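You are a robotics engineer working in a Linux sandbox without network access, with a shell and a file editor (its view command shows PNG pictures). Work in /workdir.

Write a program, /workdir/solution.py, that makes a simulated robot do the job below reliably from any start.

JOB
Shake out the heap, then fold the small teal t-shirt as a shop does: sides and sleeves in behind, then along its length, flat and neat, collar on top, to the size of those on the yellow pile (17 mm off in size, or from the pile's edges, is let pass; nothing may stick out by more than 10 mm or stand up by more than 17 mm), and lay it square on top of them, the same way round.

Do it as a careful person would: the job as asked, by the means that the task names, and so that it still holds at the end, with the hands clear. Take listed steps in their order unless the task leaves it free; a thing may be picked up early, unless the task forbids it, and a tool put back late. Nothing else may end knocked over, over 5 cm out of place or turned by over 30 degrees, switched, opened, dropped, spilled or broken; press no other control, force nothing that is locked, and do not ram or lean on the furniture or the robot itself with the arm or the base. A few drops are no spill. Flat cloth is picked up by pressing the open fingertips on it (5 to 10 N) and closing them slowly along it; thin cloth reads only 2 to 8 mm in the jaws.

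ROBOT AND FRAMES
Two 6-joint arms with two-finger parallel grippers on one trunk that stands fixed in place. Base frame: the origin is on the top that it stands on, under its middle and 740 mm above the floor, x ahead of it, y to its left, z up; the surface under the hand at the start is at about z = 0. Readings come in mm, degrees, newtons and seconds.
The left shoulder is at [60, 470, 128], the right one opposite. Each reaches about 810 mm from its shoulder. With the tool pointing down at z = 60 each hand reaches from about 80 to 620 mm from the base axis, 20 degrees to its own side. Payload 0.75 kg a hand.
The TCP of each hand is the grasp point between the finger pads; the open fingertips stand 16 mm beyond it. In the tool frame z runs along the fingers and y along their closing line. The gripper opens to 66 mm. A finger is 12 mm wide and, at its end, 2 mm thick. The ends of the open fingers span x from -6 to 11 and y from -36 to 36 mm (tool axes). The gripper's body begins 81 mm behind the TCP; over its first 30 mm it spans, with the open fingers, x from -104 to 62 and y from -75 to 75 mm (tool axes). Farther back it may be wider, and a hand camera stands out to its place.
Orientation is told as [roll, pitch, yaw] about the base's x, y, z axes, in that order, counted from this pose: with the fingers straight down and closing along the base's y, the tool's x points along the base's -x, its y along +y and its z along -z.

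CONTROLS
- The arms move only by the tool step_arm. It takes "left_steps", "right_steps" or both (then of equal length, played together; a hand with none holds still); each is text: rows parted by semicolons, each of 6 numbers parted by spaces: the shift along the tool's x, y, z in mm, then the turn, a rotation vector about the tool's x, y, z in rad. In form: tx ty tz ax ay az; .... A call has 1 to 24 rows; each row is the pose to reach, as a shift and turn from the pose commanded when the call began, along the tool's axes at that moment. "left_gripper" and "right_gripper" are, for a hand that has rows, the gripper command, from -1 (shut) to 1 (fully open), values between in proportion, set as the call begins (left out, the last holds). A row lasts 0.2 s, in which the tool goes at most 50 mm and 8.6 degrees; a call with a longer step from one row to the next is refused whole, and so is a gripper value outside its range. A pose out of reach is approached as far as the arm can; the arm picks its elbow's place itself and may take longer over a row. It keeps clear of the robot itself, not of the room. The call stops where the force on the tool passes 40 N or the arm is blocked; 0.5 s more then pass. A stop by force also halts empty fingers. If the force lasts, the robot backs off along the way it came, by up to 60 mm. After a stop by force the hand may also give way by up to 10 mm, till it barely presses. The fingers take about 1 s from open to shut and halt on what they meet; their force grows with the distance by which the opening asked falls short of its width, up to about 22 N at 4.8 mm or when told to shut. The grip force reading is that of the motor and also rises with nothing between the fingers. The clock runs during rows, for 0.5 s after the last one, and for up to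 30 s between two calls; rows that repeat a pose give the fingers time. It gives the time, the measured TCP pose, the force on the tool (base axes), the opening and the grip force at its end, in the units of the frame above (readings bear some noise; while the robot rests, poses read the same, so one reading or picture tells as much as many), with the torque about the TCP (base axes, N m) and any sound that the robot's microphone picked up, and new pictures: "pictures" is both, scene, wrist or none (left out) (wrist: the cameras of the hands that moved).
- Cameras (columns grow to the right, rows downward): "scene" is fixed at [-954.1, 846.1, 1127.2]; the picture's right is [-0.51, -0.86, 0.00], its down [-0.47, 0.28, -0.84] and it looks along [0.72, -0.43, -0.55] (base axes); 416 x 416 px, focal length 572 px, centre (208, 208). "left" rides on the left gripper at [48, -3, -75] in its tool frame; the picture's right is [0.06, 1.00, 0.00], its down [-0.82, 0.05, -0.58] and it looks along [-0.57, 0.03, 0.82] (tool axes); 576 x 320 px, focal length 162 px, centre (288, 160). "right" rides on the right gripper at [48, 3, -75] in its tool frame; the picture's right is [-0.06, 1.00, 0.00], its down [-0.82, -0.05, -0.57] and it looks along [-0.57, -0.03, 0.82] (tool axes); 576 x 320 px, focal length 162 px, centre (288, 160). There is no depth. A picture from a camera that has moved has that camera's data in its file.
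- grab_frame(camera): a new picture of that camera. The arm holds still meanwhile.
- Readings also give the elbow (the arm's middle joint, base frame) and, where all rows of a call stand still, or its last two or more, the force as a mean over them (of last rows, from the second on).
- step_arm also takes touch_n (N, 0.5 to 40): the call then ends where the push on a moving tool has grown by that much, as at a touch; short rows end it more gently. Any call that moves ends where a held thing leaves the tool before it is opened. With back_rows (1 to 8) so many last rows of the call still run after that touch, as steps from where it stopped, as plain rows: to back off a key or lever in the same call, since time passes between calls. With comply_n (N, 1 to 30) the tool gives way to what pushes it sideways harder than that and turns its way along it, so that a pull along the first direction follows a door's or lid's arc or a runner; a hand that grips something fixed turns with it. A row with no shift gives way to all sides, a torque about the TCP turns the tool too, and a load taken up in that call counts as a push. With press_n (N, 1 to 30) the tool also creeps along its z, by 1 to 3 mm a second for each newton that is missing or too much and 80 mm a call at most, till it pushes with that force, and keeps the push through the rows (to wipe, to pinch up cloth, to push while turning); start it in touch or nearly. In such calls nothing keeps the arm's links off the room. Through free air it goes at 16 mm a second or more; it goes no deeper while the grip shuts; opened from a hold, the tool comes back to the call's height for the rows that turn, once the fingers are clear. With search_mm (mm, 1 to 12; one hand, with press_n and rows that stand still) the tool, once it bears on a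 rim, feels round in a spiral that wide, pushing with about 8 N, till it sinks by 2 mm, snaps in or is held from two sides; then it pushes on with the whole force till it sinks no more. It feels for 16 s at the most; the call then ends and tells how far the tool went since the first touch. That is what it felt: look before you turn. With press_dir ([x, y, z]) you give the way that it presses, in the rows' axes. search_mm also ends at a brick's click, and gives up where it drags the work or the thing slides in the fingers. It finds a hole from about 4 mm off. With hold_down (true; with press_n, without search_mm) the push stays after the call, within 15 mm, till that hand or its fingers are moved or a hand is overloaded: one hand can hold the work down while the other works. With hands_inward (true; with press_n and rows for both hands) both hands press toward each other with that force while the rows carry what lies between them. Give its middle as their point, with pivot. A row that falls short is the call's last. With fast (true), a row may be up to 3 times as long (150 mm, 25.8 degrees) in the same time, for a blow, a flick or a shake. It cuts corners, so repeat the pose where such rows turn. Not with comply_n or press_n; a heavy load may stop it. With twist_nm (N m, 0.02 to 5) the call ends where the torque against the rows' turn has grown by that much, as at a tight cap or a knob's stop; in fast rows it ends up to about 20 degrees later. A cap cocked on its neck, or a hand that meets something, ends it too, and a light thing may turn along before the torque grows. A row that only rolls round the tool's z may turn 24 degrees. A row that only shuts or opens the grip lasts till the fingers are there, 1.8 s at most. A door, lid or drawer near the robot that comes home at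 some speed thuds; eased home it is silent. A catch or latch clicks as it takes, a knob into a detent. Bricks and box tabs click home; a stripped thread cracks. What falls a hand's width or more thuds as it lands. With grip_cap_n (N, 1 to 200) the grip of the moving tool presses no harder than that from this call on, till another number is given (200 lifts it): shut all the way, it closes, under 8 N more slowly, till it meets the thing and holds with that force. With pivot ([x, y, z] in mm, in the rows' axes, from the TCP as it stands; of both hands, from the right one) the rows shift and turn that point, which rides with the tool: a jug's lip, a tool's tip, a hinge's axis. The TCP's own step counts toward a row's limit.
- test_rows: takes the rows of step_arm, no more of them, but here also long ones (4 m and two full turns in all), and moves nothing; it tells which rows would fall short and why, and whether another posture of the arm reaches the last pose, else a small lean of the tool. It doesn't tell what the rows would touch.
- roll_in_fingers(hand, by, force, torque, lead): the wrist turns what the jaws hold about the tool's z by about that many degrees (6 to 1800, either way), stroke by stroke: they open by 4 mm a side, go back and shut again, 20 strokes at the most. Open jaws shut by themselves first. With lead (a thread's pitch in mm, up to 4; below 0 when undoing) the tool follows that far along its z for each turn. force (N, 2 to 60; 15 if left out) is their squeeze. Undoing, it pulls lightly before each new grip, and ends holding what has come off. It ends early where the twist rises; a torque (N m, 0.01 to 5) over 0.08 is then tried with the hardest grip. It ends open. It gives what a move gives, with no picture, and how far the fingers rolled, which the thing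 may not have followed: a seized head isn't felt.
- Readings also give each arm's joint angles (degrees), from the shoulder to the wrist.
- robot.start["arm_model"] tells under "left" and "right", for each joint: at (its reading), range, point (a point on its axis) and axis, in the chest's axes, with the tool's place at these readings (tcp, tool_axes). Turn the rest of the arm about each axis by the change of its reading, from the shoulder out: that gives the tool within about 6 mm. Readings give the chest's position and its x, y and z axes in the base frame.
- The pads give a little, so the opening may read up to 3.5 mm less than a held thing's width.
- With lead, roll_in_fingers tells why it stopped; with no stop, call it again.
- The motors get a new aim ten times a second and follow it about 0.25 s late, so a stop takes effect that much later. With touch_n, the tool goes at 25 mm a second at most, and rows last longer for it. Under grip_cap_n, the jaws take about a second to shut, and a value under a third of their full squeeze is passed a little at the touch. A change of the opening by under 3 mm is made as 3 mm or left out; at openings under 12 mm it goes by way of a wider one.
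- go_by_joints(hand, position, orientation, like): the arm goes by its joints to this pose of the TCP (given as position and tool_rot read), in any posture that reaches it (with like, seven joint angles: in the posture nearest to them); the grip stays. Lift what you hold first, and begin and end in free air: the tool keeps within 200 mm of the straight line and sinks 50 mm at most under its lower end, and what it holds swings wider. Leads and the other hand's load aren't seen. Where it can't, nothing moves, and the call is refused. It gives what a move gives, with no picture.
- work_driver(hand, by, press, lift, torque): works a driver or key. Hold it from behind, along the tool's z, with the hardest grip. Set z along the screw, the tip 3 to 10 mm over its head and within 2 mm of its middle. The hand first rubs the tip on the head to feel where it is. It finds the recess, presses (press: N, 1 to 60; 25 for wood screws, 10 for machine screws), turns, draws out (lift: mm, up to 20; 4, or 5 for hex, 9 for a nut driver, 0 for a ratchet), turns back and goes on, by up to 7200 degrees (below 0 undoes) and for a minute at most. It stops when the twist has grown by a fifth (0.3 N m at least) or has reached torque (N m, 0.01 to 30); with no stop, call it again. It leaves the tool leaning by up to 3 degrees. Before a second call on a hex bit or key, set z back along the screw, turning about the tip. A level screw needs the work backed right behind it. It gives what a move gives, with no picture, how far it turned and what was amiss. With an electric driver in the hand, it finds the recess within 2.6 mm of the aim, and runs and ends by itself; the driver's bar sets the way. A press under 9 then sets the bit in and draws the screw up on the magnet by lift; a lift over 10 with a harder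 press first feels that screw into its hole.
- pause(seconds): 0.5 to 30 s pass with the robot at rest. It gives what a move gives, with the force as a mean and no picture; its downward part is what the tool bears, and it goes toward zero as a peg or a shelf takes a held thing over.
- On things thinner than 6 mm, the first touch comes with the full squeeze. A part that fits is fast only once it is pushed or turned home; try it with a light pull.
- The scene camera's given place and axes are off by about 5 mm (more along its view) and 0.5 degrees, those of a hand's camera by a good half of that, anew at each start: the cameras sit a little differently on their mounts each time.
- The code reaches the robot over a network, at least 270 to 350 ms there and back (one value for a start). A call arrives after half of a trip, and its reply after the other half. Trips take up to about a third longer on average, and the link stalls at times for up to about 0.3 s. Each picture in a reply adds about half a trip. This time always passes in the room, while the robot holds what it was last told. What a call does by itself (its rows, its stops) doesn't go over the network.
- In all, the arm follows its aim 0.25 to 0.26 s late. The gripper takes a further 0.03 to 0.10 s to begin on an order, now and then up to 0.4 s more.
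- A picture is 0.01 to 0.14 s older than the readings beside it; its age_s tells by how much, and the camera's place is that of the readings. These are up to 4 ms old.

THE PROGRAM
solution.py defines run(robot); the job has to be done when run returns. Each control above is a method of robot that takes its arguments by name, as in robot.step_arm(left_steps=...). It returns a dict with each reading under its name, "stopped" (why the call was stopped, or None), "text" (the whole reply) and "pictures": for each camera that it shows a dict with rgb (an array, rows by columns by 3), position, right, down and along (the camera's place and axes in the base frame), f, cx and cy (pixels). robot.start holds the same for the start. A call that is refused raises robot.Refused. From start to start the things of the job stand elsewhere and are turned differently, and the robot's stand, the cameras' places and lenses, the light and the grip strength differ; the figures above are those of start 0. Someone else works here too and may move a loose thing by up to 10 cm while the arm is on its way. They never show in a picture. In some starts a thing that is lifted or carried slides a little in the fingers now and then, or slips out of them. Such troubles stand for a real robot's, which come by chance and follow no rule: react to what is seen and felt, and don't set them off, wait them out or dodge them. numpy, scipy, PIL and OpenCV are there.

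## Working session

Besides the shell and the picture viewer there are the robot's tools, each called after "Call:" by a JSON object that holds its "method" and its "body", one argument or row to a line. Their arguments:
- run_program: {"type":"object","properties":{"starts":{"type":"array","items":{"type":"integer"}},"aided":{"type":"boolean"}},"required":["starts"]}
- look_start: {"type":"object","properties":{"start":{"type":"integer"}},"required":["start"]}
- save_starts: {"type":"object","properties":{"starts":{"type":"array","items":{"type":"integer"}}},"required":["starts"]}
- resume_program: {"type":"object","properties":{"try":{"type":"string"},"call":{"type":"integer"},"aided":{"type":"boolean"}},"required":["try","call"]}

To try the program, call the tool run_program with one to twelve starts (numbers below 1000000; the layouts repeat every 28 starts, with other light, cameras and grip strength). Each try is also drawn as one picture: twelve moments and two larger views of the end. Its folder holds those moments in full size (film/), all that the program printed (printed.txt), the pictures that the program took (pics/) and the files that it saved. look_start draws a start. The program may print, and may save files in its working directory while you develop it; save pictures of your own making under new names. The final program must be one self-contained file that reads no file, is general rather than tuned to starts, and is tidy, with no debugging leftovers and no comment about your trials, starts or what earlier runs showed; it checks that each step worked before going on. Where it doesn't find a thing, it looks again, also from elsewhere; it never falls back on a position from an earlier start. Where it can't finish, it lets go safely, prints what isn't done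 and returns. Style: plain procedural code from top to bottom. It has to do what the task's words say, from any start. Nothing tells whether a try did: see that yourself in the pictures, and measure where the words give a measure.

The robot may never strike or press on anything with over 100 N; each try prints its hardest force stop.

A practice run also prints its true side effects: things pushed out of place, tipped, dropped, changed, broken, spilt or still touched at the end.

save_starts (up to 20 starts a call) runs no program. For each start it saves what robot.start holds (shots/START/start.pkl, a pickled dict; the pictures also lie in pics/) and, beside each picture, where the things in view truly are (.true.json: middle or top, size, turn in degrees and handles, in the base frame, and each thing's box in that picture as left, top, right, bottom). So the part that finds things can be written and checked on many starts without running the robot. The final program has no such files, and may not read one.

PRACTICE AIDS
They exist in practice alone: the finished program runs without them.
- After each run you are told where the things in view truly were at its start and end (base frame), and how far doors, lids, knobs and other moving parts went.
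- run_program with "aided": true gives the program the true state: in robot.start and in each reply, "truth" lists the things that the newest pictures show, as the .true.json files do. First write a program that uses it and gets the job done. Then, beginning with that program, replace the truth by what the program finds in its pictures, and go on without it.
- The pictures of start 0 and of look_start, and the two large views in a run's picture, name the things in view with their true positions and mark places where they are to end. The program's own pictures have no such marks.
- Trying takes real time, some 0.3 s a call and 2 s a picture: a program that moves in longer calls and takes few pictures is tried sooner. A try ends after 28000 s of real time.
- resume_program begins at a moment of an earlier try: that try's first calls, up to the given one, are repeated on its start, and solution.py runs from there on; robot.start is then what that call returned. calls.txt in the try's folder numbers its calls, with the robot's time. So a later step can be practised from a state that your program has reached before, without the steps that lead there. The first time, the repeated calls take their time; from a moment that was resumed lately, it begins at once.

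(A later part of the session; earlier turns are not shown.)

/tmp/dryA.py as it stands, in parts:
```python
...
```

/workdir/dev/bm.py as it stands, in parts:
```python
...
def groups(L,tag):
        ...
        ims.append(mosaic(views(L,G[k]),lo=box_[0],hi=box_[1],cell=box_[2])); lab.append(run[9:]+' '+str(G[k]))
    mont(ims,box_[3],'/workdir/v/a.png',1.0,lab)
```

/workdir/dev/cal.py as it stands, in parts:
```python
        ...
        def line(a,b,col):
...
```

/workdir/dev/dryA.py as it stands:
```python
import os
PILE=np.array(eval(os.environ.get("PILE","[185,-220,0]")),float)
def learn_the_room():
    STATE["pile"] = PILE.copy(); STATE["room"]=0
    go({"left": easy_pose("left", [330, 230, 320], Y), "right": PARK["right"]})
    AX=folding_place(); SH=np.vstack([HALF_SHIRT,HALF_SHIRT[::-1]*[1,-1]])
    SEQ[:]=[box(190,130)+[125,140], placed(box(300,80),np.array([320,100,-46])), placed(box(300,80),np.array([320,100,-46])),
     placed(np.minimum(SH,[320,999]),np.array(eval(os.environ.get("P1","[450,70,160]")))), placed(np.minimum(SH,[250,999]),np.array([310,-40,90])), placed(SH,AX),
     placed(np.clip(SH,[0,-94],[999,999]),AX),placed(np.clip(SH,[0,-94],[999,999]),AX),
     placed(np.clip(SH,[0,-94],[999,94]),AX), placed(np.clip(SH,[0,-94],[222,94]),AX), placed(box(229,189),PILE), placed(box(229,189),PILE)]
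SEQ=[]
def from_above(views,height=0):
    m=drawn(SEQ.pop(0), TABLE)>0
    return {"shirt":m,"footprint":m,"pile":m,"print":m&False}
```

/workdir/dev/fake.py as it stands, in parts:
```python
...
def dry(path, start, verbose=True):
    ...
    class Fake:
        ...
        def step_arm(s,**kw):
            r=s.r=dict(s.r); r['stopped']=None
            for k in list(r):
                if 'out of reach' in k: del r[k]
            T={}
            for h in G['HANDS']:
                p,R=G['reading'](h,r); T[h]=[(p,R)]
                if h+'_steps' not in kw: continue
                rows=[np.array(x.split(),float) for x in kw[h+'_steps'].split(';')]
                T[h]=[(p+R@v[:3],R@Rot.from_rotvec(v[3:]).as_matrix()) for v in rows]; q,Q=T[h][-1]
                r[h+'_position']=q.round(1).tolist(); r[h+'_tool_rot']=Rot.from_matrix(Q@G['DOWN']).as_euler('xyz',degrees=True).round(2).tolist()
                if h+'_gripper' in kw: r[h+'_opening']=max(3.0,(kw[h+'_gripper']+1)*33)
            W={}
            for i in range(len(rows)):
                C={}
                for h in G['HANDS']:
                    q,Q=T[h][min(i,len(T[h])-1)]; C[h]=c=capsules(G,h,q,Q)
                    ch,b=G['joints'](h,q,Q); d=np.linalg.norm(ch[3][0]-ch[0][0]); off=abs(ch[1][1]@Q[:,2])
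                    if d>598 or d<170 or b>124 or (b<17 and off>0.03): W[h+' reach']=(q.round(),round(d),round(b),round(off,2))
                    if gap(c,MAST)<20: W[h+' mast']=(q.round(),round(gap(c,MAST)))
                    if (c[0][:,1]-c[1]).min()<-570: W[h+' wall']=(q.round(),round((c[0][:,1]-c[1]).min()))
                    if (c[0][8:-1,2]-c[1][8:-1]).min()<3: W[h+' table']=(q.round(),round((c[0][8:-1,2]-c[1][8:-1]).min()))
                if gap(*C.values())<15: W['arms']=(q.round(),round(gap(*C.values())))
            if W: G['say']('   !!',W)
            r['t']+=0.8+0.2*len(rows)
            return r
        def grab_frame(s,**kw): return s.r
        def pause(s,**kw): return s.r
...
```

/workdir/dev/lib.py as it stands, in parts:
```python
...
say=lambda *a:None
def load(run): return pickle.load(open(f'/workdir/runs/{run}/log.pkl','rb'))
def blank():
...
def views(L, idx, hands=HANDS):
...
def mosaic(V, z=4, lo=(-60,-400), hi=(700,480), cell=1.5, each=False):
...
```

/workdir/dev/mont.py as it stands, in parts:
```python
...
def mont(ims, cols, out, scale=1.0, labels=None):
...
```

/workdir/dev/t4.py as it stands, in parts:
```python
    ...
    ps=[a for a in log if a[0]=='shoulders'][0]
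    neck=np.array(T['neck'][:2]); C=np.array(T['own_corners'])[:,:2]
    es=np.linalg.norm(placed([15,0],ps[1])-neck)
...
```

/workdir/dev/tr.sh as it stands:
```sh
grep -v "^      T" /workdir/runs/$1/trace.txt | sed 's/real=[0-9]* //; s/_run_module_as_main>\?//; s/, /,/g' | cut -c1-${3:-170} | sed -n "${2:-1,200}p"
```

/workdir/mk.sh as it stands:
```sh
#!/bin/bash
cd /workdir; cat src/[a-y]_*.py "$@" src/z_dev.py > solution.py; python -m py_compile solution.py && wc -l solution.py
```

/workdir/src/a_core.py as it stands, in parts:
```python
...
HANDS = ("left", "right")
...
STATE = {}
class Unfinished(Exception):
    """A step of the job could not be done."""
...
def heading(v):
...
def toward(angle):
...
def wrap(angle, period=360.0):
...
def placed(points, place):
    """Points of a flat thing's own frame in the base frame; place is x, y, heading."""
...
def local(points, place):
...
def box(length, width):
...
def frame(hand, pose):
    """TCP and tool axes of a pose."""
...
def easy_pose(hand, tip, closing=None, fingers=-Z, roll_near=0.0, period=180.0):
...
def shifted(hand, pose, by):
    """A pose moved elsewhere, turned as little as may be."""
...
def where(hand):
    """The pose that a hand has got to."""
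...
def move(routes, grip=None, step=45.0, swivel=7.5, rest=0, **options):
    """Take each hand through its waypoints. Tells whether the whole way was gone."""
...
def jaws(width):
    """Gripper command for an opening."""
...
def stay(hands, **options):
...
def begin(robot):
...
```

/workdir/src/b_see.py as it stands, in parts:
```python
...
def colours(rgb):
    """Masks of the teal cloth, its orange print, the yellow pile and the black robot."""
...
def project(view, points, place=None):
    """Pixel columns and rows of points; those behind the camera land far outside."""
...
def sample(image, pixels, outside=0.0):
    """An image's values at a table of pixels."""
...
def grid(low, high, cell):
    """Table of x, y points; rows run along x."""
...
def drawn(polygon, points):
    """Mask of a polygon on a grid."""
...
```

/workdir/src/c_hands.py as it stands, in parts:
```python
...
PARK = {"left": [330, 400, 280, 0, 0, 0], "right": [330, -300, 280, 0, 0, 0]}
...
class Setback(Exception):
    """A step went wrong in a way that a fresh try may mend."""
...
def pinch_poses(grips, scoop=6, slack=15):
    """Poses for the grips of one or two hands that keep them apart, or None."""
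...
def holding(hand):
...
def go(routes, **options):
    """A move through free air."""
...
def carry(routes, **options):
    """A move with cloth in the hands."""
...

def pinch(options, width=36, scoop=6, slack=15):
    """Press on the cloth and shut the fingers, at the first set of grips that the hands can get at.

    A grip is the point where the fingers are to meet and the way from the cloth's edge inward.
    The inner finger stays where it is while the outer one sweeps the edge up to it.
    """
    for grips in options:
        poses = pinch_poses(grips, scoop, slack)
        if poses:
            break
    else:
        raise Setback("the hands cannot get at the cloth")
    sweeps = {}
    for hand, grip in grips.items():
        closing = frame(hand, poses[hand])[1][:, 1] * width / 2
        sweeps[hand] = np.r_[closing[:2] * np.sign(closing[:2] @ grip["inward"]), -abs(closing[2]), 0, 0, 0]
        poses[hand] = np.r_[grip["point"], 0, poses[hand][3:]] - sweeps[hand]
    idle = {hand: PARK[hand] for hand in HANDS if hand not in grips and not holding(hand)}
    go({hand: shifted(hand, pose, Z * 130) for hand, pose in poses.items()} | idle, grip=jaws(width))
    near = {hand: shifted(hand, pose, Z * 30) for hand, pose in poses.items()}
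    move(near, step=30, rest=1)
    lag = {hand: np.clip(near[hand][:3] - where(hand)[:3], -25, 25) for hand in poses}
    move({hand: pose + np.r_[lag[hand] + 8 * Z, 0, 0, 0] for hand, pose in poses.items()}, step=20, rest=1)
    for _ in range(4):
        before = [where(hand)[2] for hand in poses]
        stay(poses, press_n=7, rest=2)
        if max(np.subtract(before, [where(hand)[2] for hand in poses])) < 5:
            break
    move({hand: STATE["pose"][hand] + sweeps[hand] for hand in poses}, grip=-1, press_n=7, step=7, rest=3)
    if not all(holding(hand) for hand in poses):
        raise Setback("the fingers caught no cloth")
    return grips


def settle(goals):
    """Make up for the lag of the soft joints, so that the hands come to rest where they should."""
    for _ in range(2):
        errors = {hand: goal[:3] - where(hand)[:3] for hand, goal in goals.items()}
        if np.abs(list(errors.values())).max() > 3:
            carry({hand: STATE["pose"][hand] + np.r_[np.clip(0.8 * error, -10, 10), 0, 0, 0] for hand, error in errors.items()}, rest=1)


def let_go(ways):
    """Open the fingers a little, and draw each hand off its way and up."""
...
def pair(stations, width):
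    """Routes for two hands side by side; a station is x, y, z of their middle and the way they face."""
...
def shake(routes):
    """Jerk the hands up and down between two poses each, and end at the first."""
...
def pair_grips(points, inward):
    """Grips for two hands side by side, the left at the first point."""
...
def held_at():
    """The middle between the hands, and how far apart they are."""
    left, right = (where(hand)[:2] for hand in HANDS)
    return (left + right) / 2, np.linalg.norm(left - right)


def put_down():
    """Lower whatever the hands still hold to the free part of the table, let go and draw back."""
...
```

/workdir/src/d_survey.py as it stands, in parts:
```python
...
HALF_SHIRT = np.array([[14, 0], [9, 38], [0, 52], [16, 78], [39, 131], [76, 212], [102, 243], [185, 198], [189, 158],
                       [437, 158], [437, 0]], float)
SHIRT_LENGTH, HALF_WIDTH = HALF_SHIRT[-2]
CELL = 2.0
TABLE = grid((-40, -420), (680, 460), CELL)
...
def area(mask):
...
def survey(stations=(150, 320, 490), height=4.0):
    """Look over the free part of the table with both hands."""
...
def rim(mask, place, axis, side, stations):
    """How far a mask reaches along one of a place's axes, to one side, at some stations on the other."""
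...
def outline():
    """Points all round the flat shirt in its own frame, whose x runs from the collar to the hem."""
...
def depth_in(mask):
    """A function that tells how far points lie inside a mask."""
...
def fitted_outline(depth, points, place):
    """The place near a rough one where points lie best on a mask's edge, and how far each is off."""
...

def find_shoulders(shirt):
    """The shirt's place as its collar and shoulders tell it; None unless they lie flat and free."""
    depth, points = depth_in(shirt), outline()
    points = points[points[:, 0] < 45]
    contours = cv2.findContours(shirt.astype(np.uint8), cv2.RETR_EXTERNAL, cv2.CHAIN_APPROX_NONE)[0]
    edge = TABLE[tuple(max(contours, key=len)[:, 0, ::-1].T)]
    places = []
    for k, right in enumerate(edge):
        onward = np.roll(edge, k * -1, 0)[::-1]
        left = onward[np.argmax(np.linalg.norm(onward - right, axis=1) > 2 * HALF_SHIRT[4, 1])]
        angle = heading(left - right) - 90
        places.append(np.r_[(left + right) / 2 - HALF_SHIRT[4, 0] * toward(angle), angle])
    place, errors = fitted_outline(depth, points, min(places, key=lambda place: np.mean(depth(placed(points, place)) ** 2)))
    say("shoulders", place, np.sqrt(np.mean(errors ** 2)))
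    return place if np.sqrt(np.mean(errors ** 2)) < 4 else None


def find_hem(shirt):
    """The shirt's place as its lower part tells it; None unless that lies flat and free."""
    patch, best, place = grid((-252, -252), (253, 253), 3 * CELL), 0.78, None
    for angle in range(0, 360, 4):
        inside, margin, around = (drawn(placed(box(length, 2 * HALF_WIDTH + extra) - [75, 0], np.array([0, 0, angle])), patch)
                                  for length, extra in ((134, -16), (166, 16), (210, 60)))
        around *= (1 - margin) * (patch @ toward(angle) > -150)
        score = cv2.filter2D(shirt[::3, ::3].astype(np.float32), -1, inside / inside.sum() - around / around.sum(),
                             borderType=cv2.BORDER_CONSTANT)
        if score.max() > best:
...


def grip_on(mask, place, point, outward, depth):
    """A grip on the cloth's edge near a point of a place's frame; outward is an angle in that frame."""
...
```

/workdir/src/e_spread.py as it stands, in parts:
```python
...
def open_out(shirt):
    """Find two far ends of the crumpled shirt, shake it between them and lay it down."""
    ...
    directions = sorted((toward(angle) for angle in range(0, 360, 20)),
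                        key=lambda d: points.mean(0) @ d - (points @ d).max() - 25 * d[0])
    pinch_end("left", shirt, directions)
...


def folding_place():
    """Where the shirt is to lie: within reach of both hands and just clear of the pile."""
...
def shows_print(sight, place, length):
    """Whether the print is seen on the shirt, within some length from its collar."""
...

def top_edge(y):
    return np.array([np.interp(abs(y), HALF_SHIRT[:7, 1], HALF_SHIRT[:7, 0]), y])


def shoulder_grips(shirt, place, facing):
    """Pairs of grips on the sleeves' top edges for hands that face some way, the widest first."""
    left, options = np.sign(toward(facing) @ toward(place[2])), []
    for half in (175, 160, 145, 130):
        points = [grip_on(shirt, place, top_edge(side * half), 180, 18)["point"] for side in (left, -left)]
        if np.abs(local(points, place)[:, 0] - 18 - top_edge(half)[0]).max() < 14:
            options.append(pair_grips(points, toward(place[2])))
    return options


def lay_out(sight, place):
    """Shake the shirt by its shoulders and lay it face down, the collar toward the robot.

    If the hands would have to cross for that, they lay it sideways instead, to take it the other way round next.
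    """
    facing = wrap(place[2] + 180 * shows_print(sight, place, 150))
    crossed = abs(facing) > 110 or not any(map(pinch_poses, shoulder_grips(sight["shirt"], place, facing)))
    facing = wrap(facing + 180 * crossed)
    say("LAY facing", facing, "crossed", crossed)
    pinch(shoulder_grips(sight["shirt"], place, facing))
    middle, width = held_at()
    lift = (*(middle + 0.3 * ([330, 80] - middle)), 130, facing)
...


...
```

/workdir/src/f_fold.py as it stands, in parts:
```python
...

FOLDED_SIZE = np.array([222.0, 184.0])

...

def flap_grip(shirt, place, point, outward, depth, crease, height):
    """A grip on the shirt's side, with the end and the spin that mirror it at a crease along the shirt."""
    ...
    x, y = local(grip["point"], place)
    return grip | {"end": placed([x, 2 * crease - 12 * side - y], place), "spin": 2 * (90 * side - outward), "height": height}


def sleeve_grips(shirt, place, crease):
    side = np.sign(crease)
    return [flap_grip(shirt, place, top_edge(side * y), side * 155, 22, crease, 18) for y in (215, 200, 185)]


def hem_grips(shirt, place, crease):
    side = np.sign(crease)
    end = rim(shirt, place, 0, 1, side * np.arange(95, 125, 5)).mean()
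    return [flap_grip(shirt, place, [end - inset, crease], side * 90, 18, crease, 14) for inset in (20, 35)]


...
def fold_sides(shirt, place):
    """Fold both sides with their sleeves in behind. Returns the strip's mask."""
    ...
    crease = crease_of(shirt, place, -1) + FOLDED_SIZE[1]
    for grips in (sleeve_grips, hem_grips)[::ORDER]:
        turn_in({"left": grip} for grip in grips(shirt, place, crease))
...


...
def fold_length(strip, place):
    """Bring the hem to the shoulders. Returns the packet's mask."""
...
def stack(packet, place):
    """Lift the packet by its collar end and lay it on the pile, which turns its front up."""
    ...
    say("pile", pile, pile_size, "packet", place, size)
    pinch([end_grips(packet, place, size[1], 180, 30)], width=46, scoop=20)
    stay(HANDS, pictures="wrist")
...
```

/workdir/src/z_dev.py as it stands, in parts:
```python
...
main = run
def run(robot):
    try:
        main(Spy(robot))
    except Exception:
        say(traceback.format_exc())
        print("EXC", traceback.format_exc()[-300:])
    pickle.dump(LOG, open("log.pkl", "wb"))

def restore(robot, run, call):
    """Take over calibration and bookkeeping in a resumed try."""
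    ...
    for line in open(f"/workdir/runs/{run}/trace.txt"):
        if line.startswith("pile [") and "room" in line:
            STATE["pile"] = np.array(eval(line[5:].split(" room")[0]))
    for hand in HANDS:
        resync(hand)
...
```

```bash
cd /workdir/dev; python t4.py > /tmp/o.txt; wc -l /tmp/o.txt; grep -v ' - | hem no H' /tmp/o.txt | sed 's/_start//' | paste - - | cut -c1-150; grep -c ' - | hem no H' /tmp/o.txt
```

```text
123 /tmp/o.txt
015/0 34 open_out - | hem e10 1.00 u5 w6 H296	015/0 63 lay_by_he sh 1.1 e3 | hem e5 1.00 u2 w1 H306
015/1 34 open_out - | hem e3 1.00 u3 w6 H312	015/1 63 lay_by_he sh 0.9 e3 | hem e6 1.00 u1 w8 H299
015/1 106 turn_in - | hem no 0.83 u4 w111 H36	015/2 49 open_out sh 1.0 e5 | hem no 0.85 u27 w12 H206
015/2 75 open_out sh 1.2 e4 | hem no 0.86 u20 w38 H222	015/2 101 open_out sh 1.4 e4 | hem no 0.83 u23 w49 H225
015/2 127 open_out sh 1.0 e4 | hem no 0.85 u14 w53 H294	015/3 49 open_out sh 3.7 e113 | hem no 0.89 u18 w35 H274
015/3 75 open_out sh 3.5 e106 | hem no 0.86 u20 w59 H271	015/3 87 spread sh 3.5 e103 | hem no 0.86 u21 w62 H270
015/3 113 open_out sh 2.3 e7 | hem no 0.89 u20 w36 H300	015/9 34 open_out - | hem e10 1.00 u2 w8 H311
015/9 63 lay_by_he sh 1.5 e1 | hem e48 1.00 u3 w2 H300	015/9 79 lay_by_he sh 3.0 e11 | hem e43 1.00 u2 w4 H303
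015/9 92 spread sh 1.7 e2 | hem no 0.91 u17 w22 H226	015/10 49 open_out sh 1.5 e1 | hem no 0.87 u24 w19 H207
015/10 75 open_out sh 1.1 e4 | hem no 0.86 u16 w34 H244	015/10 101 open_out sh 1.4 e2 | hem no 0.88 u28 w21 H209
015/10 126 spread sh 5.0 e191 | hem no H159	015/13 34 open_out - | hem e7 1.00 u3 w8 H303
015/13 47 spread - | hem e163 0.92 u2 w21 H184	015/13 64 lay_by_he sh 2.4 e8 | hem no 0.96 u1 w44 H294
015/13 71 spread sh 2.5 e8 | hem no 0.96 u2 w44 H294	015/15 34 open_out - | hem e4 1.00 u2 w6 H316
015/15 63 lay_by_he sh 5.7 e5 | hem e23 1.00 u1 w6 H295	015/15 104 turn_in sh 5.8 e299 | hem no 0.83 u3 w90 H39
015/16 49 open_out sh 4.8 e130 | hem no 0.88 u18 w33 H259	015/16 75 open_out sh 1.3 e1 | hem no 0.87 u19 w36 H244
015/16 100 spread sh 5.9 e107 | hem no 0.78 u5 w125 H206	015/16 171 open_out - | hem no 0.82 u34 w10 H181
015/19 34 open_out - | hem e8 1.00 u3 w6 H311	015/19 63 lay_by_he sh 5.0 e108 | hem e28 1.00 u2 w4 H272
015/19 76 spread sh 4.9 e105 | hem no 0.92 u14 w28 H257	015/19 117 open_out - | hem no 0.81 u3 w73 H268
015/20 34 open_out - | hem e8 1.00 u4 w8 H304	015/20 47 spread sh 4.6 e187 | hem e165 0.90 u2 w19 H163
015/20 73 open_out - | hem e5 1.00 u1 w5 H310	015/20 102 lay_by_he sh 3.4 e3 | hem e13 0.96 u7 w20 H295
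015/24 49 open_out sh 1.5 e6 | hem no 0.86 u27 w18 H117	015/24 75 open_out sh 1.1 e7 | hem no 0.86 u19 w36 H230
015/24 100 spread - | hem no 0.82 u3 w140 H237	015/24 126 open_out sh 4.8 e62 | hem no 0.88 u36 w49 H227
019/100 49 open_out sh 1.4 e5 | hem no 0.87 u19 w32 H201	019/100 63 lay_out - | hem no 0.95 u3 w44 H217
019/100 105 open_out - | hem e5 1.00 u2 w10 H308	019/100 148 open_out sh 2.3 e1 | hem no 0.85 u14 w46 H226
019/100 162 lay_out - | hem no 0.91 u3 w66 H234	019/100 203 open_out sh 1.3 e3 | hem no 0.86 u17 w26 H173
019/100 219 lay_out sh 1.5 e2 | hem e7 1.00 u1 w3 H295	019/101 51 open_out sh 1.5 e0 | hem no 0.87 u28 w45 H132
019/101 66 spread - | hem no 0.89 u5 w43 H130	019/101 155 open_out sh 1.3 e3 | hem no 0.87 u20 w29 H237
019/101 168 lay_out sh 5.2 e107 | hem no 0.89 u5 w85 H216	019/101 209 open_out - | hem e10 1.00 u3 w2 H304
019/101 250 open_out sh 1.5 e4 | hem no 0.84 u15 w32 H122	019/101 263 lay_out - | hem e113 0.95 u5 w23 H286
019/101 304 open_out sh 2.6 e5 | hem no 0.87 u17 w26 H232	019/102 51 open_out - | hem no 0.81 u3 w105 H270
019/102 94 open_out sh 3.9 e108 | hem no 0.88 u17 w36 H284	019/102 168 open_out - | hem no 0.83 u1 w85 H266
019/102 211 open_out sh 3.7 e109 | hem no 0.85 u14 w103 H50	019/102 254 open_out sh 5.3 e106 | hem no 0.89 u8 w28 H248
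019/102 296 open_out sh 3.6 e6 | hem no 0.88 u19 w54 H256	019/102 338 open_out - | hem no 0.80 u8 w144 H236
019/102 410 open_out - | hem e8 1.00 u3 w5 H310	019/103 51 open_out sh 5.5 e80 | hem no H230
019/103 93 open_out - | hem no 0.79 u28 w71 H179	019/103 135 open_out sh 4.8 e14 | hem no 0.90 u22 w34 H192
019/103 178 open_out - | hem e7 1.00 u2 w6 H312	019/103 220 open_out sh 1.9 e4 | hem no 0.91 u26 w11 H180
019/103 235 lay_out sh 1.2 e3 | hem e34 0.97 u7 w13 H272	019/103 251 lay_out sh 1.0 e2 | hem e21 1.00 u5 w5 H289
019/103 267 lay_out sh 1.1 e3 | hem e24 1.00 u6 w7 H299	019/104 51 open_out - | hem e11 1.00 u3 w5 H313
019/104 93 open_out sh 0.8 e0 | hem no 0.89 u23 w17 H186	019/104 107 lay_out - | hem no 0.92 u4 w50 H203
019/104 148 open_out - | hem e5 1.00 u2 w8 H317	019/104 191 open_out - | hem e4 1.00 u1 w9 H301
019/104 234 open_out - | hem e7 1.00 u2 w8 H316	019/104 276 open_out sh 1.0 e2 | hem no 0.87 u15 w32 H135
019/104 290 lay_out - | hem no 0.90 u3 w88 H160	019/106 49 open_out sh 3.0 e13 | hem no 0.88 u15 w26 H243
019/106 91 open_out sh 3.8 e118 | hem no 0.90 u19 w24 H271	019/106 133 open_out sh 3.5 e101 | hem no 0.86 u42 w34 H226
019/106 174 open_out - | hem no 0.86 u2 w56 H280	019/106 215 open_out sh 3.4 e5 | hem no 0.88 u29 w32 H257
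019/106 244 spread - | hem no 0.84 u10 w36 H227	019/106 285 open_out sh 1.3 e6 | hem no 0.87 u28 w11 H150
019/106 298 lay_out sh 4.5 e179 | hem no 0.88 u8 w70 H188	019/107 50 open_out sh 2.4 e6 | hem no 0.85 u15 w69 H211
019/107 64 lay_out - | hem no 0.92 u2 w52 H252	019/107 106 open_out - | hem e4 1.00 u2 w8 H303
019/107 149 open_out sh 1.8 e7 | hem no 0.86 u20 w20 H153	019/107 166 spread sh 4.9 e186 | hem no 0.90 u12 w28 H181
019/107 224 open_out sh 1.8 e3 | hem no 0.84 u18 w32 H146	019/107 238 lay_out - | hem no 0.92 u3 w93 H233
019/107 265 spread sh 5.5 e116 | hem no 0.78 u15 w89 H101	019/109 49 open_out - | hem e7 1.00 u2 w10 H316
019/109 90 open_out sh 2.0 e4 | hem no 0.86 u19 w23 H242	019/109 106 lay_out sh 3.2 e5 | hem e27 0.99 u3 w3 H285
019/109 147 open_out - | hem e7 1.00 u2 w10 H310	019/109 188 open_out sh 5.6 e396 | hem no H237
019/109 278 open_out - | hem no 0.78 u28 w96 H84	019/109 319 open_out sh 4.8 e258 | hem no H91
019/109 360 open_out - | hem no 0.91 u7 w92 H129	019/110 50 open_out - | hem e4 1.00 u2 w9 H310
019/110 92 open_out sh 4.8 e104 | hem no 0.88 u29 w31 H233	019/110 135 open_out sh 3.8 e110 | hem no 0.88 u29 w17 H236
019/110 178 open_out - | hem e10 1.00 u2 w8 H314	019/110 219 open_out sh 3.5 e9 | hem no 0.87 u13 w21 H214
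019/110 261 open_out - | hem e9 1.00 u2 w7 H298	019/110 303 open_out sh 1.3 e3 | hem no 0.89 u27 w18 H221
019/110 317 lay_out - | hem no 0.82 u12 w114 H217	019/111 51 open_out - | hem e11 1.00 u3 w3 H308
019/111 93 open_out sh 1.9 e5 | hem no 0.86 u18 w41 H231	019/111 106 lay_out - | hem no 0.91 u3 w88 H234
019/111 147 open_out sh 5.2 e140 | hem no 0.87 u9 w52 H233	019/111 278 open_out sh 4.9 e114 | hem no 0.88 u27 w10 H278
019/111 320 open_out - | hem e7 1.00 u2 w6 H312	019/111 363 open_out sh 1.8 e2 | hem no 0.88 u19 w27 H177
1
```

```bash
cd /workdir/dev; cat > t5.py <<'E'
from bm import *
ims=[];lab=[]
want=[('015_start3',49),('019_start102',94),('019_start102',296),('019_start106',91),('019_start110',92),('019_start110',219),('019_start102',51),('019_start106',174),('019_start111',147),('019_start103',135),('019_start104',93),('019_start104',51)]
lo,hi,cell=(60,-200),(640,400),2.0
for run,c in want:
    L=load(run); blank()
    G=[g for g in groups(L,'survey') if g[0]-2<=c<=g[-1]+2][0]
    im=mosaic(views(L,G),lo=lo,hi=hi,cell=cell)
    t=[t for i in G for t in L[i].get('truth') or [] if 'teal' in t['name']][-1]
    for p,k in zip(t['own_corners']+[t['neck']],['H0','H1','S2','S3','N']):
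        q=(int((hi[1]-p[1])/cell),int((hi[0]-p[0])/cell)); cv2.circle(im,q,2,(0,255,255),-1); cv2.putText(im,k,q,0,0.35,(0,255,255),1)
    ims.append(im); lab.append(run[9:]+' @%d'%c)
mont(ims,4,'/workdir/v/a.png',1.0,lab)
E
python t5.py
```

```text
(no output)
```

View /workdir/v/a.png

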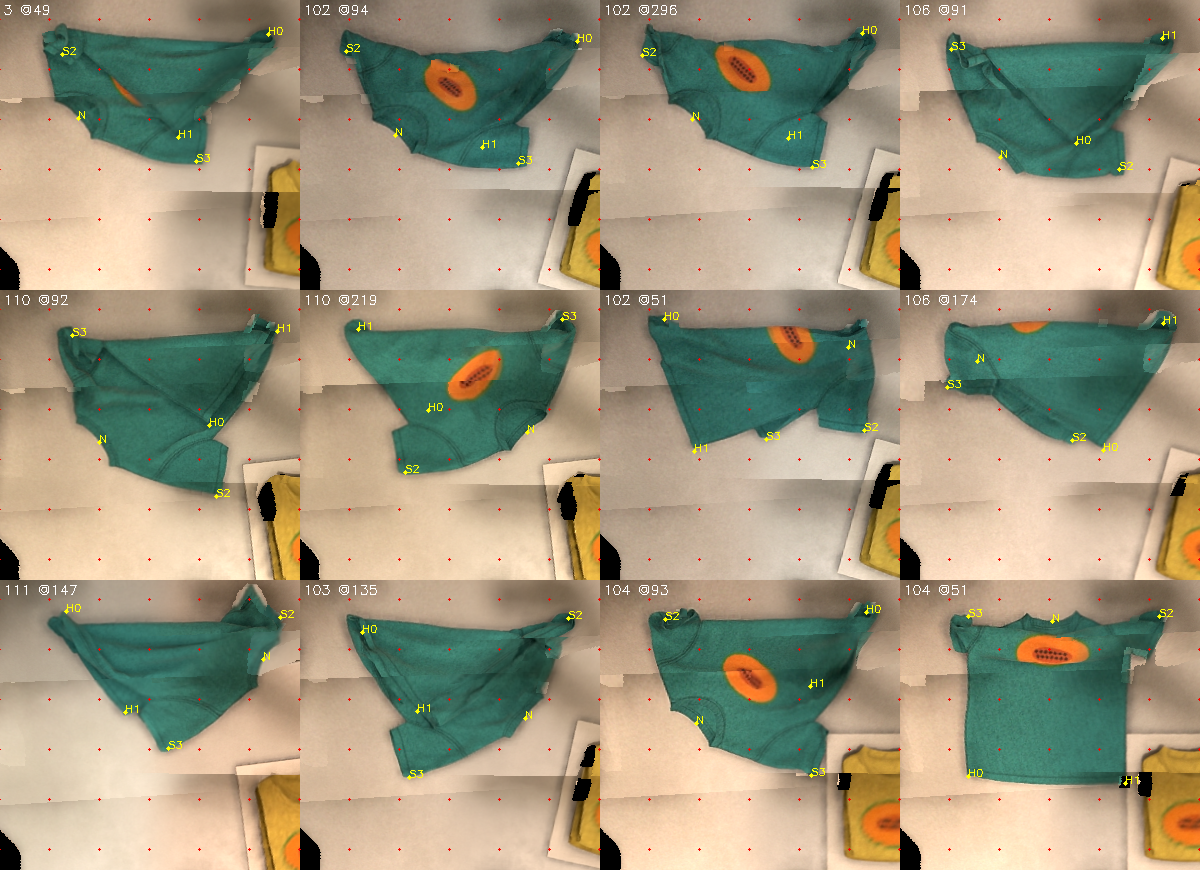

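```bash
cd /workdir; python - <<'E'
import re
s=open('src/d_survey.py').read()
a=s.index('def find_shoulders'); b=s.index('def find_hem')
s=s[:a]+'''def top_edge(y):
    """Points on the edge that runs from sleeve to sleeve over the collar."""
    return np.stack([np.interp(np.abs(y), HALF_SHIRT[:7, 1], HALF_SHIRT[:7, 0]), y], -1)


def find_shoulders(shirt):
    """The shirt's place as its collar tells it; None unless that lies flat and free, with both shoulders or a sleeve."""
    contours = cv2.findContours(shirt.astype(np.uint8), cv2.RETR_EXTERNAL, cv2.CHAIN_APPROX_NONE)[0]
    edge = TABLE[tuple(max(contours, key=len)[:, 0, ::-1].T)]
    depth, best, found = depth_in(shirt), 2.8, None
    for right, left in ((-140, 140), (-85, 215), (-215, 85)):
        points, places = top_edge(np.arange(right, left + 1, 5.0)), []
        chord = points[-1] - points[0]
        for k, start in enumerate(edge):
            onward = np.roll(edge, -k, 0)[::-1] - start
            angle = heading(onward[np.argmax(np.linalg.norm(onward, axis=1) > np.linalg.norm(chord))]) - heading(chord)
            places.append(np.r_[placed(-points[0], np.r_[start, angle]), wrap(angle)])
        place, errors = fitted_outline(depth, points, min(places, key=lambda place: np.mean(depth(placed(points, place)) ** 2)))
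        say("shoulders", place, np.sqrt(np.mean(errors ** 2)))
        if np.sqrt(np.mean(errors ** 2)) < best:
            best, found = np.sqrt(np.mean(errors ** 2)), place
    return found


'''+s[b:]
s=s.replace("best, place = grid((-252, -252), (253, 253), 3 * CELL), 0.78, None","best, place = grid((-252, -252), (253, 253), 3 * CELL), 0.93, None")
open('src/d_survey.py','w').write(s)
E
cd dev; cat > t4.py <<'E'
from bm import *
S=pickle.load(open('sights.pkl','rb'))
import lib
log=[]
lib.say=lambda *a: log.append(a)
out=[]
for run,call,tag,sight,T in S:
    log.clear()
    sh=sight['shirt']
    p=find_shoulders(sh)
    neck=np.array(T['neck'][:2])
    r=[(a[2],np.linalg.norm(placed([15,0],a[1])-neck),a[1]) for a in log]
    k=int(np.argmin([x[0] for x in r]))
    if r[k][0]<4:
        pl=r[k][2]
        dev=[local(grip_on(sh,pl,top_edge(y*1.0),180,0)['point'],pl)[0]-top_edge(y*1.0)[0] for y in (-175,-145,145,175)]
        out.append((r[k][0],"%s/%s %d k%d %.1f e%d %s"%(run[1:3],run[9:],call,k,r[k][0],r[k][1],','.join('%d'%min(d,99) for d in dev))))
out.sort(); print(len(out)); print(' | '.join(o[1] for o in out))
E
time python t4.py
```

```text
Traceback (most recent call last):
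  File "/workdir/dev/t4.py", line 10, in <module>
    p=find_shoulders(sh)
  File "/workdir/src/d_survey.py", line 147, in find_shoulders
    places.append(np.r_[placed(-points[0], np.r_[start, angle]), wrap(angle)])
                        ~~~~~~^^^^^^^^^^^^^^^^^^^^^^^^^^^^^^^^^
  File "/workdir/src/a_core.py", line 54, in placed
    return np.asarray(points, float) @ turn(Z * place[2])[:2, :2].T + place[:2]
           ~~~~~~~~~~~~~~~~~~~~~~~~~~^~~~~~~~~~~~~~~~~~~~~~~~~~~~~~
ValueError: matmul: Input operand 1 has a mismatch in its core dimension 0, with gufunc signature (n?,k),(k,m?)->(n?,m?) (size 2 is different from 57)

real	0m0.507s
user	0m0.589s
sys	0m0.109s
```

```bash
cd /workdir; python - <<'E'
s=open('src/e_spread.py').read()
s=s.replace('''                        key=lambda d: points.mean(0) @ d - (points @ d).max() - 25 * d[0])''','''                        key=lambda d: points.mean(0) @ d - (points @ d).max())''')
a=s.index('def top_edge')
s=s[:a]+'''def left_side(place, facing):
    """The side of a place on which the left hand is when the hands face some way."""
    return np.sign(toward(facing) @ toward(place[2]))


def shoulder_grips(shirt, place, facing):
    """Pairs of grips on the sleeves' top edges that hands facing some way can get at, the widest first."""
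    options = []
    for half in (175, 160, 145, 130):
        points = [grip_on(shirt, place, top_edge(side * half * left_side(place, facing)), 180, 18)["point"] for side in (1, -1)]
        grips = pair_grips(points, toward(place[2]))
        if abs(wrap(facing)) < 100 and np.abs(local(points, place)[:, 0] - 18 - top_edge(half)[0]).max() < 20 and pinch_poses(grips):
            options.append(grips)
    return options


def lay_by_shoulders(options, place):
    """Shake the shirt by its shoulders and lay it at the folding place, the collar toward the robot."""
    pinch(options)
    middle, width, facing = held_at()
    goal, held = folding_place(), local(middle, place)[0]
    hang = SHIRT_LENGTH - held + 18
    carry(pair([(*(middle + 0.3 * ([330, 80] - middle)), 130, facing), (330, 90, 330, (facing + goal[2]) / 2),
                (350, 90, hang + 110, goal[2])], width))
    shake(pair([(350, 90, hang + 110, goal[2]), (350, 90, hang + 50, goal[2])], width))
    way = [(*placed([held - 7 + x, 0], goal), z, goal[2]) for x, z in
           ((hang + 15, hang + 40), (hang + 15, hang + 5), (0.6 * hang, 0.62 * hang), (0.25 * hang, 0.3 * hang), (25, 35), (0, 14))]
    carry(pair(way[:1], width), rest=4)
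    carry(pair(way[1:], width), step=35)
    let_go(dict.fromkeys(HANDS, -10 * toward(goal[2])))


def hem_hold(shirt, place, facing):
    """Grips near the hem's corners for hands that face some way."""
    points = [grip_on(shirt, place, [SHIRT_LENGTH, side * 132 * left_side(place, facing)], 0, 18)["point"] for side in (1, -1)]
    return pair_grips(points, -toward(place[2]))


def scene_view():
    picture = STATE["robot"].grab_frame(camera="scene")["pictures"]["scene"]
    return dict(picture, eye=np.array(picture["position"]), sight=np.stack([picture["right"], picture["down"], picture["along"]], 1),
                **colours(picture["rgb"]))


def print_faces_robot(middle):
    """Whether the scene camera sees the print on the shirt that hangs by its hem under a point."""
    view, window = scene_view(), np.insert(grid((-70, -330), (71, -170), 4.0), 0, 0.0, axis=-1) + middle
    say("print share", 100 * sample(view["orange"], project(view, window)).mean())
    return sample(view["orange"], project(view, window)).mean() > 0.04


def change_hands(width):
    """Put the hem down pointing to the right, and take each corner with the other hand."""
    carry(pair([(300, 130, 440, -45), (300, 130, 300, -80), (300, 130, 170, -80), (300, 70, 90, -80), (300, 10, 22, -80)], width))
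    middle, _, facing = held_at()
    let_go(dict.fromkeys(HANDS, 8 * toward(facing)))
    go(pair([(300, 60, 200, -60), (300, 60, 260, 0)], 340))
    shirt = survey((220, 400))["shirt"]
    go(pair([(300, 30, 200, 60)], 340))
    pinch([hem_hold(shirt, np.r_[middle - SHIRT_LENGTH * toward(facing), facing], facing + 180)], width=44)
    carry(pair([(300, 60, 200, 90), (300, 80, 400, 45)], held_at()[1]))


def lay_by_hem(sight, place):
    """Shake the shirt by its hem and lay it out face down, the collar toward the robot."""
    best = place[2] + 180 * shows_print(sight, place, SHIRT_LENGTH)
    pinch(hem_hold(sight["shirt"], place, facing) for facing in (best, best + 180) if abs(wrap(facing)) < 105)
    middle, width, facing = held_at()
    carry(pair([(*(middle + [300, 80]) / 2, 200, facing), (300, 80, 400, facing / 2)], width))
    shake(pair([(300, 80, 510, 0), (300, 80, 450, 0)], width))
    if print_faces_robot([300, 80, 510]):
        change_hands(width)
        width = held_at()[1]
        shake(pair([(300, 80, 510, 0), (300, 80, 450, 0)], width))
    goal = np.array([130.0, max(150.0, folding_place()[1] + 10), -12.0])
    way = [(*placed([x, 0], goal), z, goal[2]) for x, z in ((-30, 460), (-30, 430), (120, 290), (280, 140), (385, 42), (420, 20))]
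    carry(pair(way[:1], width), rest=4)
    carry(pair(way[1:], width), step=35)
    let_go(dict.fromkeys(HANDS, 14 * toward(goal[2])))


def lies_ready(sight, place):
    """The shirt's exact place if it lies flat and face down where it can be folded, else None.

    The sleeves and the hem's corners end up inside, so they may be less exact.
    """
    points = outline()
    place, errors = fitted_outline(depth_in(sight["shirt"]), points, place)
    allowed = np.where(np.abs(points[:, 1]) < HALF_WIDTH - 15, 14, 26)
    allowed[np.linalg.norm(np.abs(points) - HALF_SHIRT[-2], axis=1) < 55] = 40
    astray = place - folding_place()
    say("ready?", place, "astray", astray, "err", (errors - allowed).max(), "at", points[np.argmax(errors - allowed)], "print", area(sight["print"]))
    if (errors > allowed).any() or shows_print(sight, place, SHIRT_LENGTH):
        return None
    return place if np.linalg.norm(astray[:2]) < 40 and abs(wrap(astray[2])) < 8 else None


def lay_better(sight, shoulders):
    """Take the best hold that the shirt offers and lay it anew. Tells whether it offered one.

    Laid by its shoulders it keeps the side up that is up; it is turned over by its hem.
    """
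    options = [] if shoulders is None else shoulder_grips(sight["shirt"], shoulders, shoulders[2])
    hem = find_hem(sight["shirt"])
    if options and (hem is None or not shows_print(sight, shoulders, 220)):
        lay_by_shoulders(options, shoulders)
    elif hem is not None:
        lay_by_hem(sight, hem)
    return bool(options) or hem is not None


def spread():
    """Work on the shirt until it lies ready to be folded. Returns its mask and its place."""
    lays = 0
    for _ in range(20):
        sight = survey()
        shoulders = find_shoulders(sight["shirt"])
        place = None if shoulders is None else lies_ready(sight, shoulders)
        if place is not None:
            return sight["shirt"], place
        try:
            if lays < 6 and lay_better(sight, shoulders):
                lays += 1
            else:
                lays = 0
                open_out(sight["footprint"])
        except Setback as setback:
            say("SETBACK", setback)
            lays += 2
            put_down()
    raise Unfinished("the shirt would not lie flat")
'''
open('src/e_spread.py','w').write(s)

s=open('src/c_hands.py').read()
s=s.replace('''    """The middle between the hands, and how far apart they are."""
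    left, right = (where(hand)[:2] for hand in HANDS)
    return (left + right) / 2, np.linalg.norm(left - right)''','''    """The middle between the hands, how far apart they are and the way they face."""
    left, right = (where(hand)[:2] for hand in HANDS)
    return (left + right) / 2, np.linalg.norm(left - right), wrap(heading(left - right) - 90)''')
a=s.index('    sweeps = {}\n'); b=s.index('def settle')
s=s[:a]+'''    sweeps = {}
    for hand, grip in grips.items():
        closing = frame(hand, poses[hand])[1][:, 1] * width / 2
        sweeps[hand] = np.r_[closing[:2] * np.sign(closing[:2] @ grip["inward"]), min(0, thickness - abs(closing[2])), 0, 0, 0]
        poses[hand] = np.r_[grip["point"] - sweeps[hand][:2], abs(closing[2]), poses[hand][3:]]
    idle = {hand: PARK[hand] for hand in HANDS if hand not in grips and not holding(hand)}
    go({hand: shifted(hand, pose, Z * 130) for hand, pose in poses.items()} | idle, grip=jaws(width))
    near = {hand: shifted(hand, pose, Z * 30) for hand, pose in poses.items()}
    move(near, step=30, rest=1)
    lag = {hand: np.clip(near[hand][:3] - where(hand)[:3], -25, 25) for hand in poses}
    move({hand: pose + np.r_[lag[hand] - Z, 0, 0, 0] for hand, pose in poses.items()}, step=16, rest=1)
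    for _ in range(4):
        before = [where(hand)[2] for hand in poses]
        stay(poses, press_n=7, rest=2)
        if max(np.subtract(before, [where(hand)[2] for hand in poses])) < 5:
            break
    if not move({hand: STATE["pose"][hand] + sweeps[hand] for hand in poses}, grip=-1, press_n=7, step=7, rest=3):
        stay(poses, grip=-1, rest=4)
    if not all(holding(hand) for hand in poses):
        raise Setback("the fingers caught no cloth")
    return grips


'''+s[b:]
s=s.replace("def pinch(options, width=36, scoop=6, slack=15):","def pinch(options, width=36, scoop=6, slack=15, thickness=4):")
open('src/c_hands.py','w').write(s)
s=open('src/f_fold.py').read()
s=s.replace("middle, width = held_at()","middle, width, _ = held_at()")
open('src/f_fold.py','w').write(s)
E
cd dev; time python t4.py
```

```text
60
19/104 93 k0 0.8 e1 2,0,2,7 | 15/2 127 k0 0.9 e3 -2,-1,5,24 | 15/1 63 k0 0.9 e3 99,0,-1,0 | 15/0 63 k0 1.0 e3 99,3,0,2 | 15/24 75 k0 1.0 e6 -2,0,0,4 | 19/104 276 k0 1.0 e2 2,1,2,11 | 15/10 75 k0 1.0 e4 -1,-1,3,13 | 15/2 49 k0 1.0 e4 1,-1,1,6 | 19/103 251 k0 1.0 e2 0,0,0,-4 | 19/110 303 k1 1.1 e4 -2,-4,0,-1 | 19/100 203 k1 1.1 e2 8,4,0,-1 | 15/2 75 k0 1.1 e5 0,-1,3,8 | 19/103 267 k0 1.1 e4 1,2,0,-4 | 19/103 235 k0 1.2 e2 1,0,-1,-3 | 19/101 155 k0 1.2 e4 11,2,6,22 | 19/111 363 k1 1.2 e2 14,9,0,-1 | 19/106 285 k0 1.3 e6 8,1,5,14 | 15/16 75 k0 1.3 e2 5,0,5,13 | 19/100 49 k0 1.3 e5 8,0,4,12 | 19/101 51 k0 1.4 e1 12,5,3,4 | 15/10 101 k0 1.4 e2 -2,-2,0,5 | 19/101 250 k0 1.4 e3 3,1,0,6 | 15/2 101 k0 1.4 e2 0,-2,3,16 | 19/100 219 k0 1.4 e2 0,2,-2,-4 | 19/103 220 k1 1.4 e3 14,7,1,-1 | 15/24 49 k2 1.4 e6 0,-1,-3,0 | 19/102 296 k2 1.4 e6 -1,-2,-19,-5 | 15/10 49 k0 1.4 e3 -1,-4,1,6 | 15/9 63 k0 1.5 e1 10,4,2,6 | 15/16 49 k2 1.5 e2 -1,-2,23,19 | 15/9 92 k0 1.6 e1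 9,3,4,16 | 19/107 149 k0 1.6 e7 -17,-6,0,2 | 19/111 147 k1 1.7 e1 99,99,-1,-1 | 15/19 63 k1 1.7 e1 54,22,0,0 | 19/107 224 k2 1.7 e4 0,-1,-3,0 | 19/100 148 k2 1.8 e2 -4,-1,-13,-6 | 19/111 93 k1 1.8 e5 18,12,0,0 | 19/109 90 k0 1.9 e2 12,2,0,-2 | 15/19 76 k1 1.9 e2 49,20,-1,1 | 19/101 304 k1 1.9 e3 27,11,0,0 | 15/9 79 k0 2.0 e3 9,3,6,15 | 15/3 49 k2 2.0 e6 -1,0,17,99 | 15/3 113 k0 2.1 e7 5,0,-6,-23 | 19/110 135 k2 2.1 e6 -2,0,9,14 | 19/109 106 k2 2.2 e1 2,2,-10,-14 | 19/110 92 k1 2.3 e4 21,10,2,-2 | 19/107 50 k1 2.3 e8 3,3,-2,2 | 15/13 64 k0 2.4 e7 99,99,-4,9 | 15/20 102 k1 2.5 e5 99,28,0,0 | 15/13 71 k0 2.5 e6 99,99,-7,9 | 19/111 278 k1 2.6 e3 37,27,1,-3 | 19/106 133 k1 2.7 e11 99,99,-2,-2 | 19/106 215 k0 3.2 e7 -7,-2,0,7 | 19/102 211 k2 3.3 e2 0,-3,99,99 | 19/110 219 k0 3.3 e9 4,3,0,8 | 15/3 87 k0 3.3 e111 99,1,-3,-5 | 19/106 91 k1 3.4 e12 50,32,-1,0 | 15/3 75 k0 3.4 e109 99,2,-4,-3 | 19/109 188 k2 3.7 e318 -162,-180,99,99 | 19/102 94 k0 3.8 e105 99,-1,-7,13
real	0m26.811s
user	0m26.743s
sys	0m0.264s
```

```bash
cd /workdir; python - <<'E'
s=open('src/f_fold.py').read()
s=s.replace("def flap_grip(shirt, place, point, outward, depth, crease, height):","def flap_grip(shirt, place, point, outward, depth, crease, height, extra):")
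s=s.replace("2 * crease - 12 * side - y","2 * crease - extra * side - y")
s=s.replace("side * 155, 22, crease, 18)","side * 155, 22, crease, 18, -8)")
s=s.replace("side * 90, 18, crease, 14) for inset in (20, 35)]","side * 90, 18, crease, 14, 6) for inset in (inset, inset + 15)]")
s=s.replace('''    end = rim(shirt, place, 0, 1, side * np.arange(95, 125, 5)).mean()
''','''    end = rim(shirt, place, 0, 1, side * np.arange(80, 105, 5)).mean()
    widths = side * rim(shirt, place, 1, side, end - np.arange(20, 70, 5))
    inset = 20 + 5 * np.argmax(widths > widths.max() - 10)
''')
s=s.replace("[::ORDER]","")
s=s.replace("FOLDED_SIZE = np.array([222.0, 184.0])","FOLDED_SIZE = np.array([226.0, 186.0])")
s=s.replace("width=46, scoop=20)","width=46, scoop=20, thickness=10)")
open('src/f_fold.py','w').write(s)
s=open('src/z_dev.py').read()
s=s.replace('''            return r
        return call''','''            if r.get("t", 0) > STATE.get("cap", 9999) and r.get("pictures"):
                raise KeyError("cap")
            return r
        return call''')
s=s.replace('''        if line.startswith("pile [") and "room" in line:
            STATE["pile"] = np.array(eval(line[5:].split(" room")[0]))
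''','''        if line.startswith("pile [") and "basket" in line:
            STATE["pile"], STATE["basket"] = (np.array(eval(part)) for part in line[5:].split(" basket "))
''')
open('src/z_dev.py','w').write(s)
open('dev/x9.py','w').write('''def run(robot):
    begin(robot)
    STATE["cap"] = 340
    learn_the_room()
    say("pile", STATE["pile"], "basket", STATE["basket"])
    shirt, place = spread()
    say("READY", place)
    stack(fold_length(fold_sides(shirt, place), place), place)
''')
open('dev/dryA.py','w').write('''import os
PILE=np.array(eval(os.environ.get("PILE","[185,-220,0]")),float)
def learn_the_room():
    STATE["cap"] = 9999
    STATE["pile"] = PILE.copy(); STATE["basket"]=np.array([380,410.,0])
    go({"left": easy_pose("left", [330, 230, 320], Y), "right": PARK["right"]})
    AX=folding_place(); SH=np.vstack([HALF_SHIRT,HALF_SHIRT[::-1]*[1,-1]])
    SEQ[:]=[box(190,130)+[125,140], placed(box(300,80),np.array([320,100,-46])), placed(box(300,80),np.array([320,100,-46])),
     placed(np.minimum(SH,[320,999]),np.array(eval(os.environ.get("P1","[400,230,-42]")))), placed(np.maximum(SH,[120,-999]),np.array([680,80,180])),
     placed(box(200,316),np.array([300,90,-80])), placed(SH,np.array([130,AX[1]+10,-11])), placed(SH,AX),
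     placed(np.clip(SH,[0,-94],[999,999]),AX),placed(np.clip(SH,[0,-94],[999,999]),AX),
     placed(np.clip(SH,[0,-94],[999,94]),AX), placed(np.clip(SH,[0,-94],[222,94]),AX), placed(box(229,189),PILE), placed(box(229,189),PILE)]
SEQ=[]
def print_faces_robot(m): return True
def from_above(views,height=0):
    m=drawn(SEQ.pop(0), TABLE)>0
    return {"shirt":m,"footprint":m,"pile":m,"print":m&False}
''')
E
./mk.sh dev/x9.py dev/dryA.py && python dev/fake.py 015_start1 0 > /tmp/o.txt; grep -v '^\[' /tmp/o.txt | cut -c1-150; grep '^\[' /tmp/o.txt | awk '{print $2}' | sed 's/_run_module_as_main>//' | cut -d'>' -f2-3 | uniq -c | tr '\n' ' '; tail -1 /tmp/o.txt
```

```text
1300 solution.py
pile [185.0, -220.0, 0.0] basket [380.0, 410.0, 0.0]
shoulders [165.8, 189.0, -114.4] 22.700000762939453
shoulders [92.3, 218.2, -84.6] 30.700000762939453
shoulders [235.3, 188.6, -114.4] 29.899999618530273
length 464.9
length 465.1
shoulders [398.6, 229.9, -41.5] 0.5
shoulders [400.1, 231.6, -42.1] 0.6000000238418579
shoulders [399.9, 231.3, -42.1] 0.6000000238418579
ready? [399.7, 230.9, -42.2] astray [254.7, 78.9, -22.2] err 99.8 at [437.0, -85.1] print 0.0
shoulders [230.5, 36.4, 6.4] 9.399999618530273
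shoulders [260.4, -26.0, 24.1] 14.300000190734863
shoulders [229.4, 167.0, -12.8] 10.0
hem [242.0, 72.0, 180.0] 1.0 0.0 1.0
shoulders [129.1, 162.8, -11.1] 0.5
shoulders [128.9, 162.7, -11.2] 0.5
shoulders [129.0, 162.6, -11.0] 0.5
ready? [130.4, 162.3, -11.0] astray [-14.6, 10.3, 9.0] err -11.8 at [16.0, -78.0] print 0.0
hem [554.0, 78.0, 348.0] 1.0 0.8 2.4
shoulders [144.0, 153.0, -20.1] 0.5
shoulders [144.1, 152.8, -19.9] 0.5
shoulders [144.0, 152.9, -20.1] 0.6000000238418579
ready? [144.7, 151.5, -19.9] astray [-0.3, -0.5, 0.1] err -11.7 at [41.6, -136.8] print 0.0
READY [144.7, 151.5, -19.9]
crease [-94, -95, -95, -93, -94, -94, -94, -94, -93, -94]
crease [157, 231, 228, 206, 157, 159, 159, 159, 158, 159]
crease [95, 95, 95, 96, 94, 93, 93, 94, 94, 94]
strip [353.9, 76.0, -20.0] [432.6, 190.4]
pile [185.0, -220.0, 0.0] [231.0, 189.0] packet [252.8, 112.8, -19.9] [217.6, 191.7]
   !! {'right wall': (array([ 142., -296.,  210.]), -572)}
laid [185.0, -220.0, 0.0] [231.0, 189.0]

      1 learn_the_room       3 survey       5 open_out>pinch_end       7 open_out>hang_and_trail       1 spread>open_out       2 open_out>let_go       5 open_out>pinch_end       7 open_out>hang_and_trail       5 open_out>pinch_end       2 open_out>shake       2 spread>open_out       2 open_out>let_go       3 survey      12 lay_better>lay_by_shoulders       3 survey      12 lay_better>lay_by_hem       2 lay_by_hem>change_hands      13 lay_better>lay_by_hem       3 survey      12 lay_better>lay_by_shoulders       3 survey       1 turn_in>pinch       2 fold_sides>turn_in       1 turn_in>pinch       2 fold_sides>turn_in       1 turn_in>settle       2 turn_in>let_go       2 survey       1 turn_in>pinch       2 fold_sides>turn_in       1 turn_in>pinch       2 fold_sides>turn_in       1 turn_in>settle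       2 turn_in>let_go       2 survey       1 turn_in>pinch       2 fold_sides>turn_in       1 turn_in>pinch       2 fold_sides>turn_in       1 turn_in>settle       2 turn_in>let_go       2 survey       5 fold_length>pinch       1 fold_length       1 fold_length>settle       2 fold_length>let_go       2 survey       1 stack       2 look_at_pile       5 stack>pinch       4 stack       1 stack>settle       1 stack       2 stack>let_go       1 stack       2 look_at_pile 
```

```bash
cd /workdir; ./mk.sh dev/x9.py
```

```text
1283 solution.py
```

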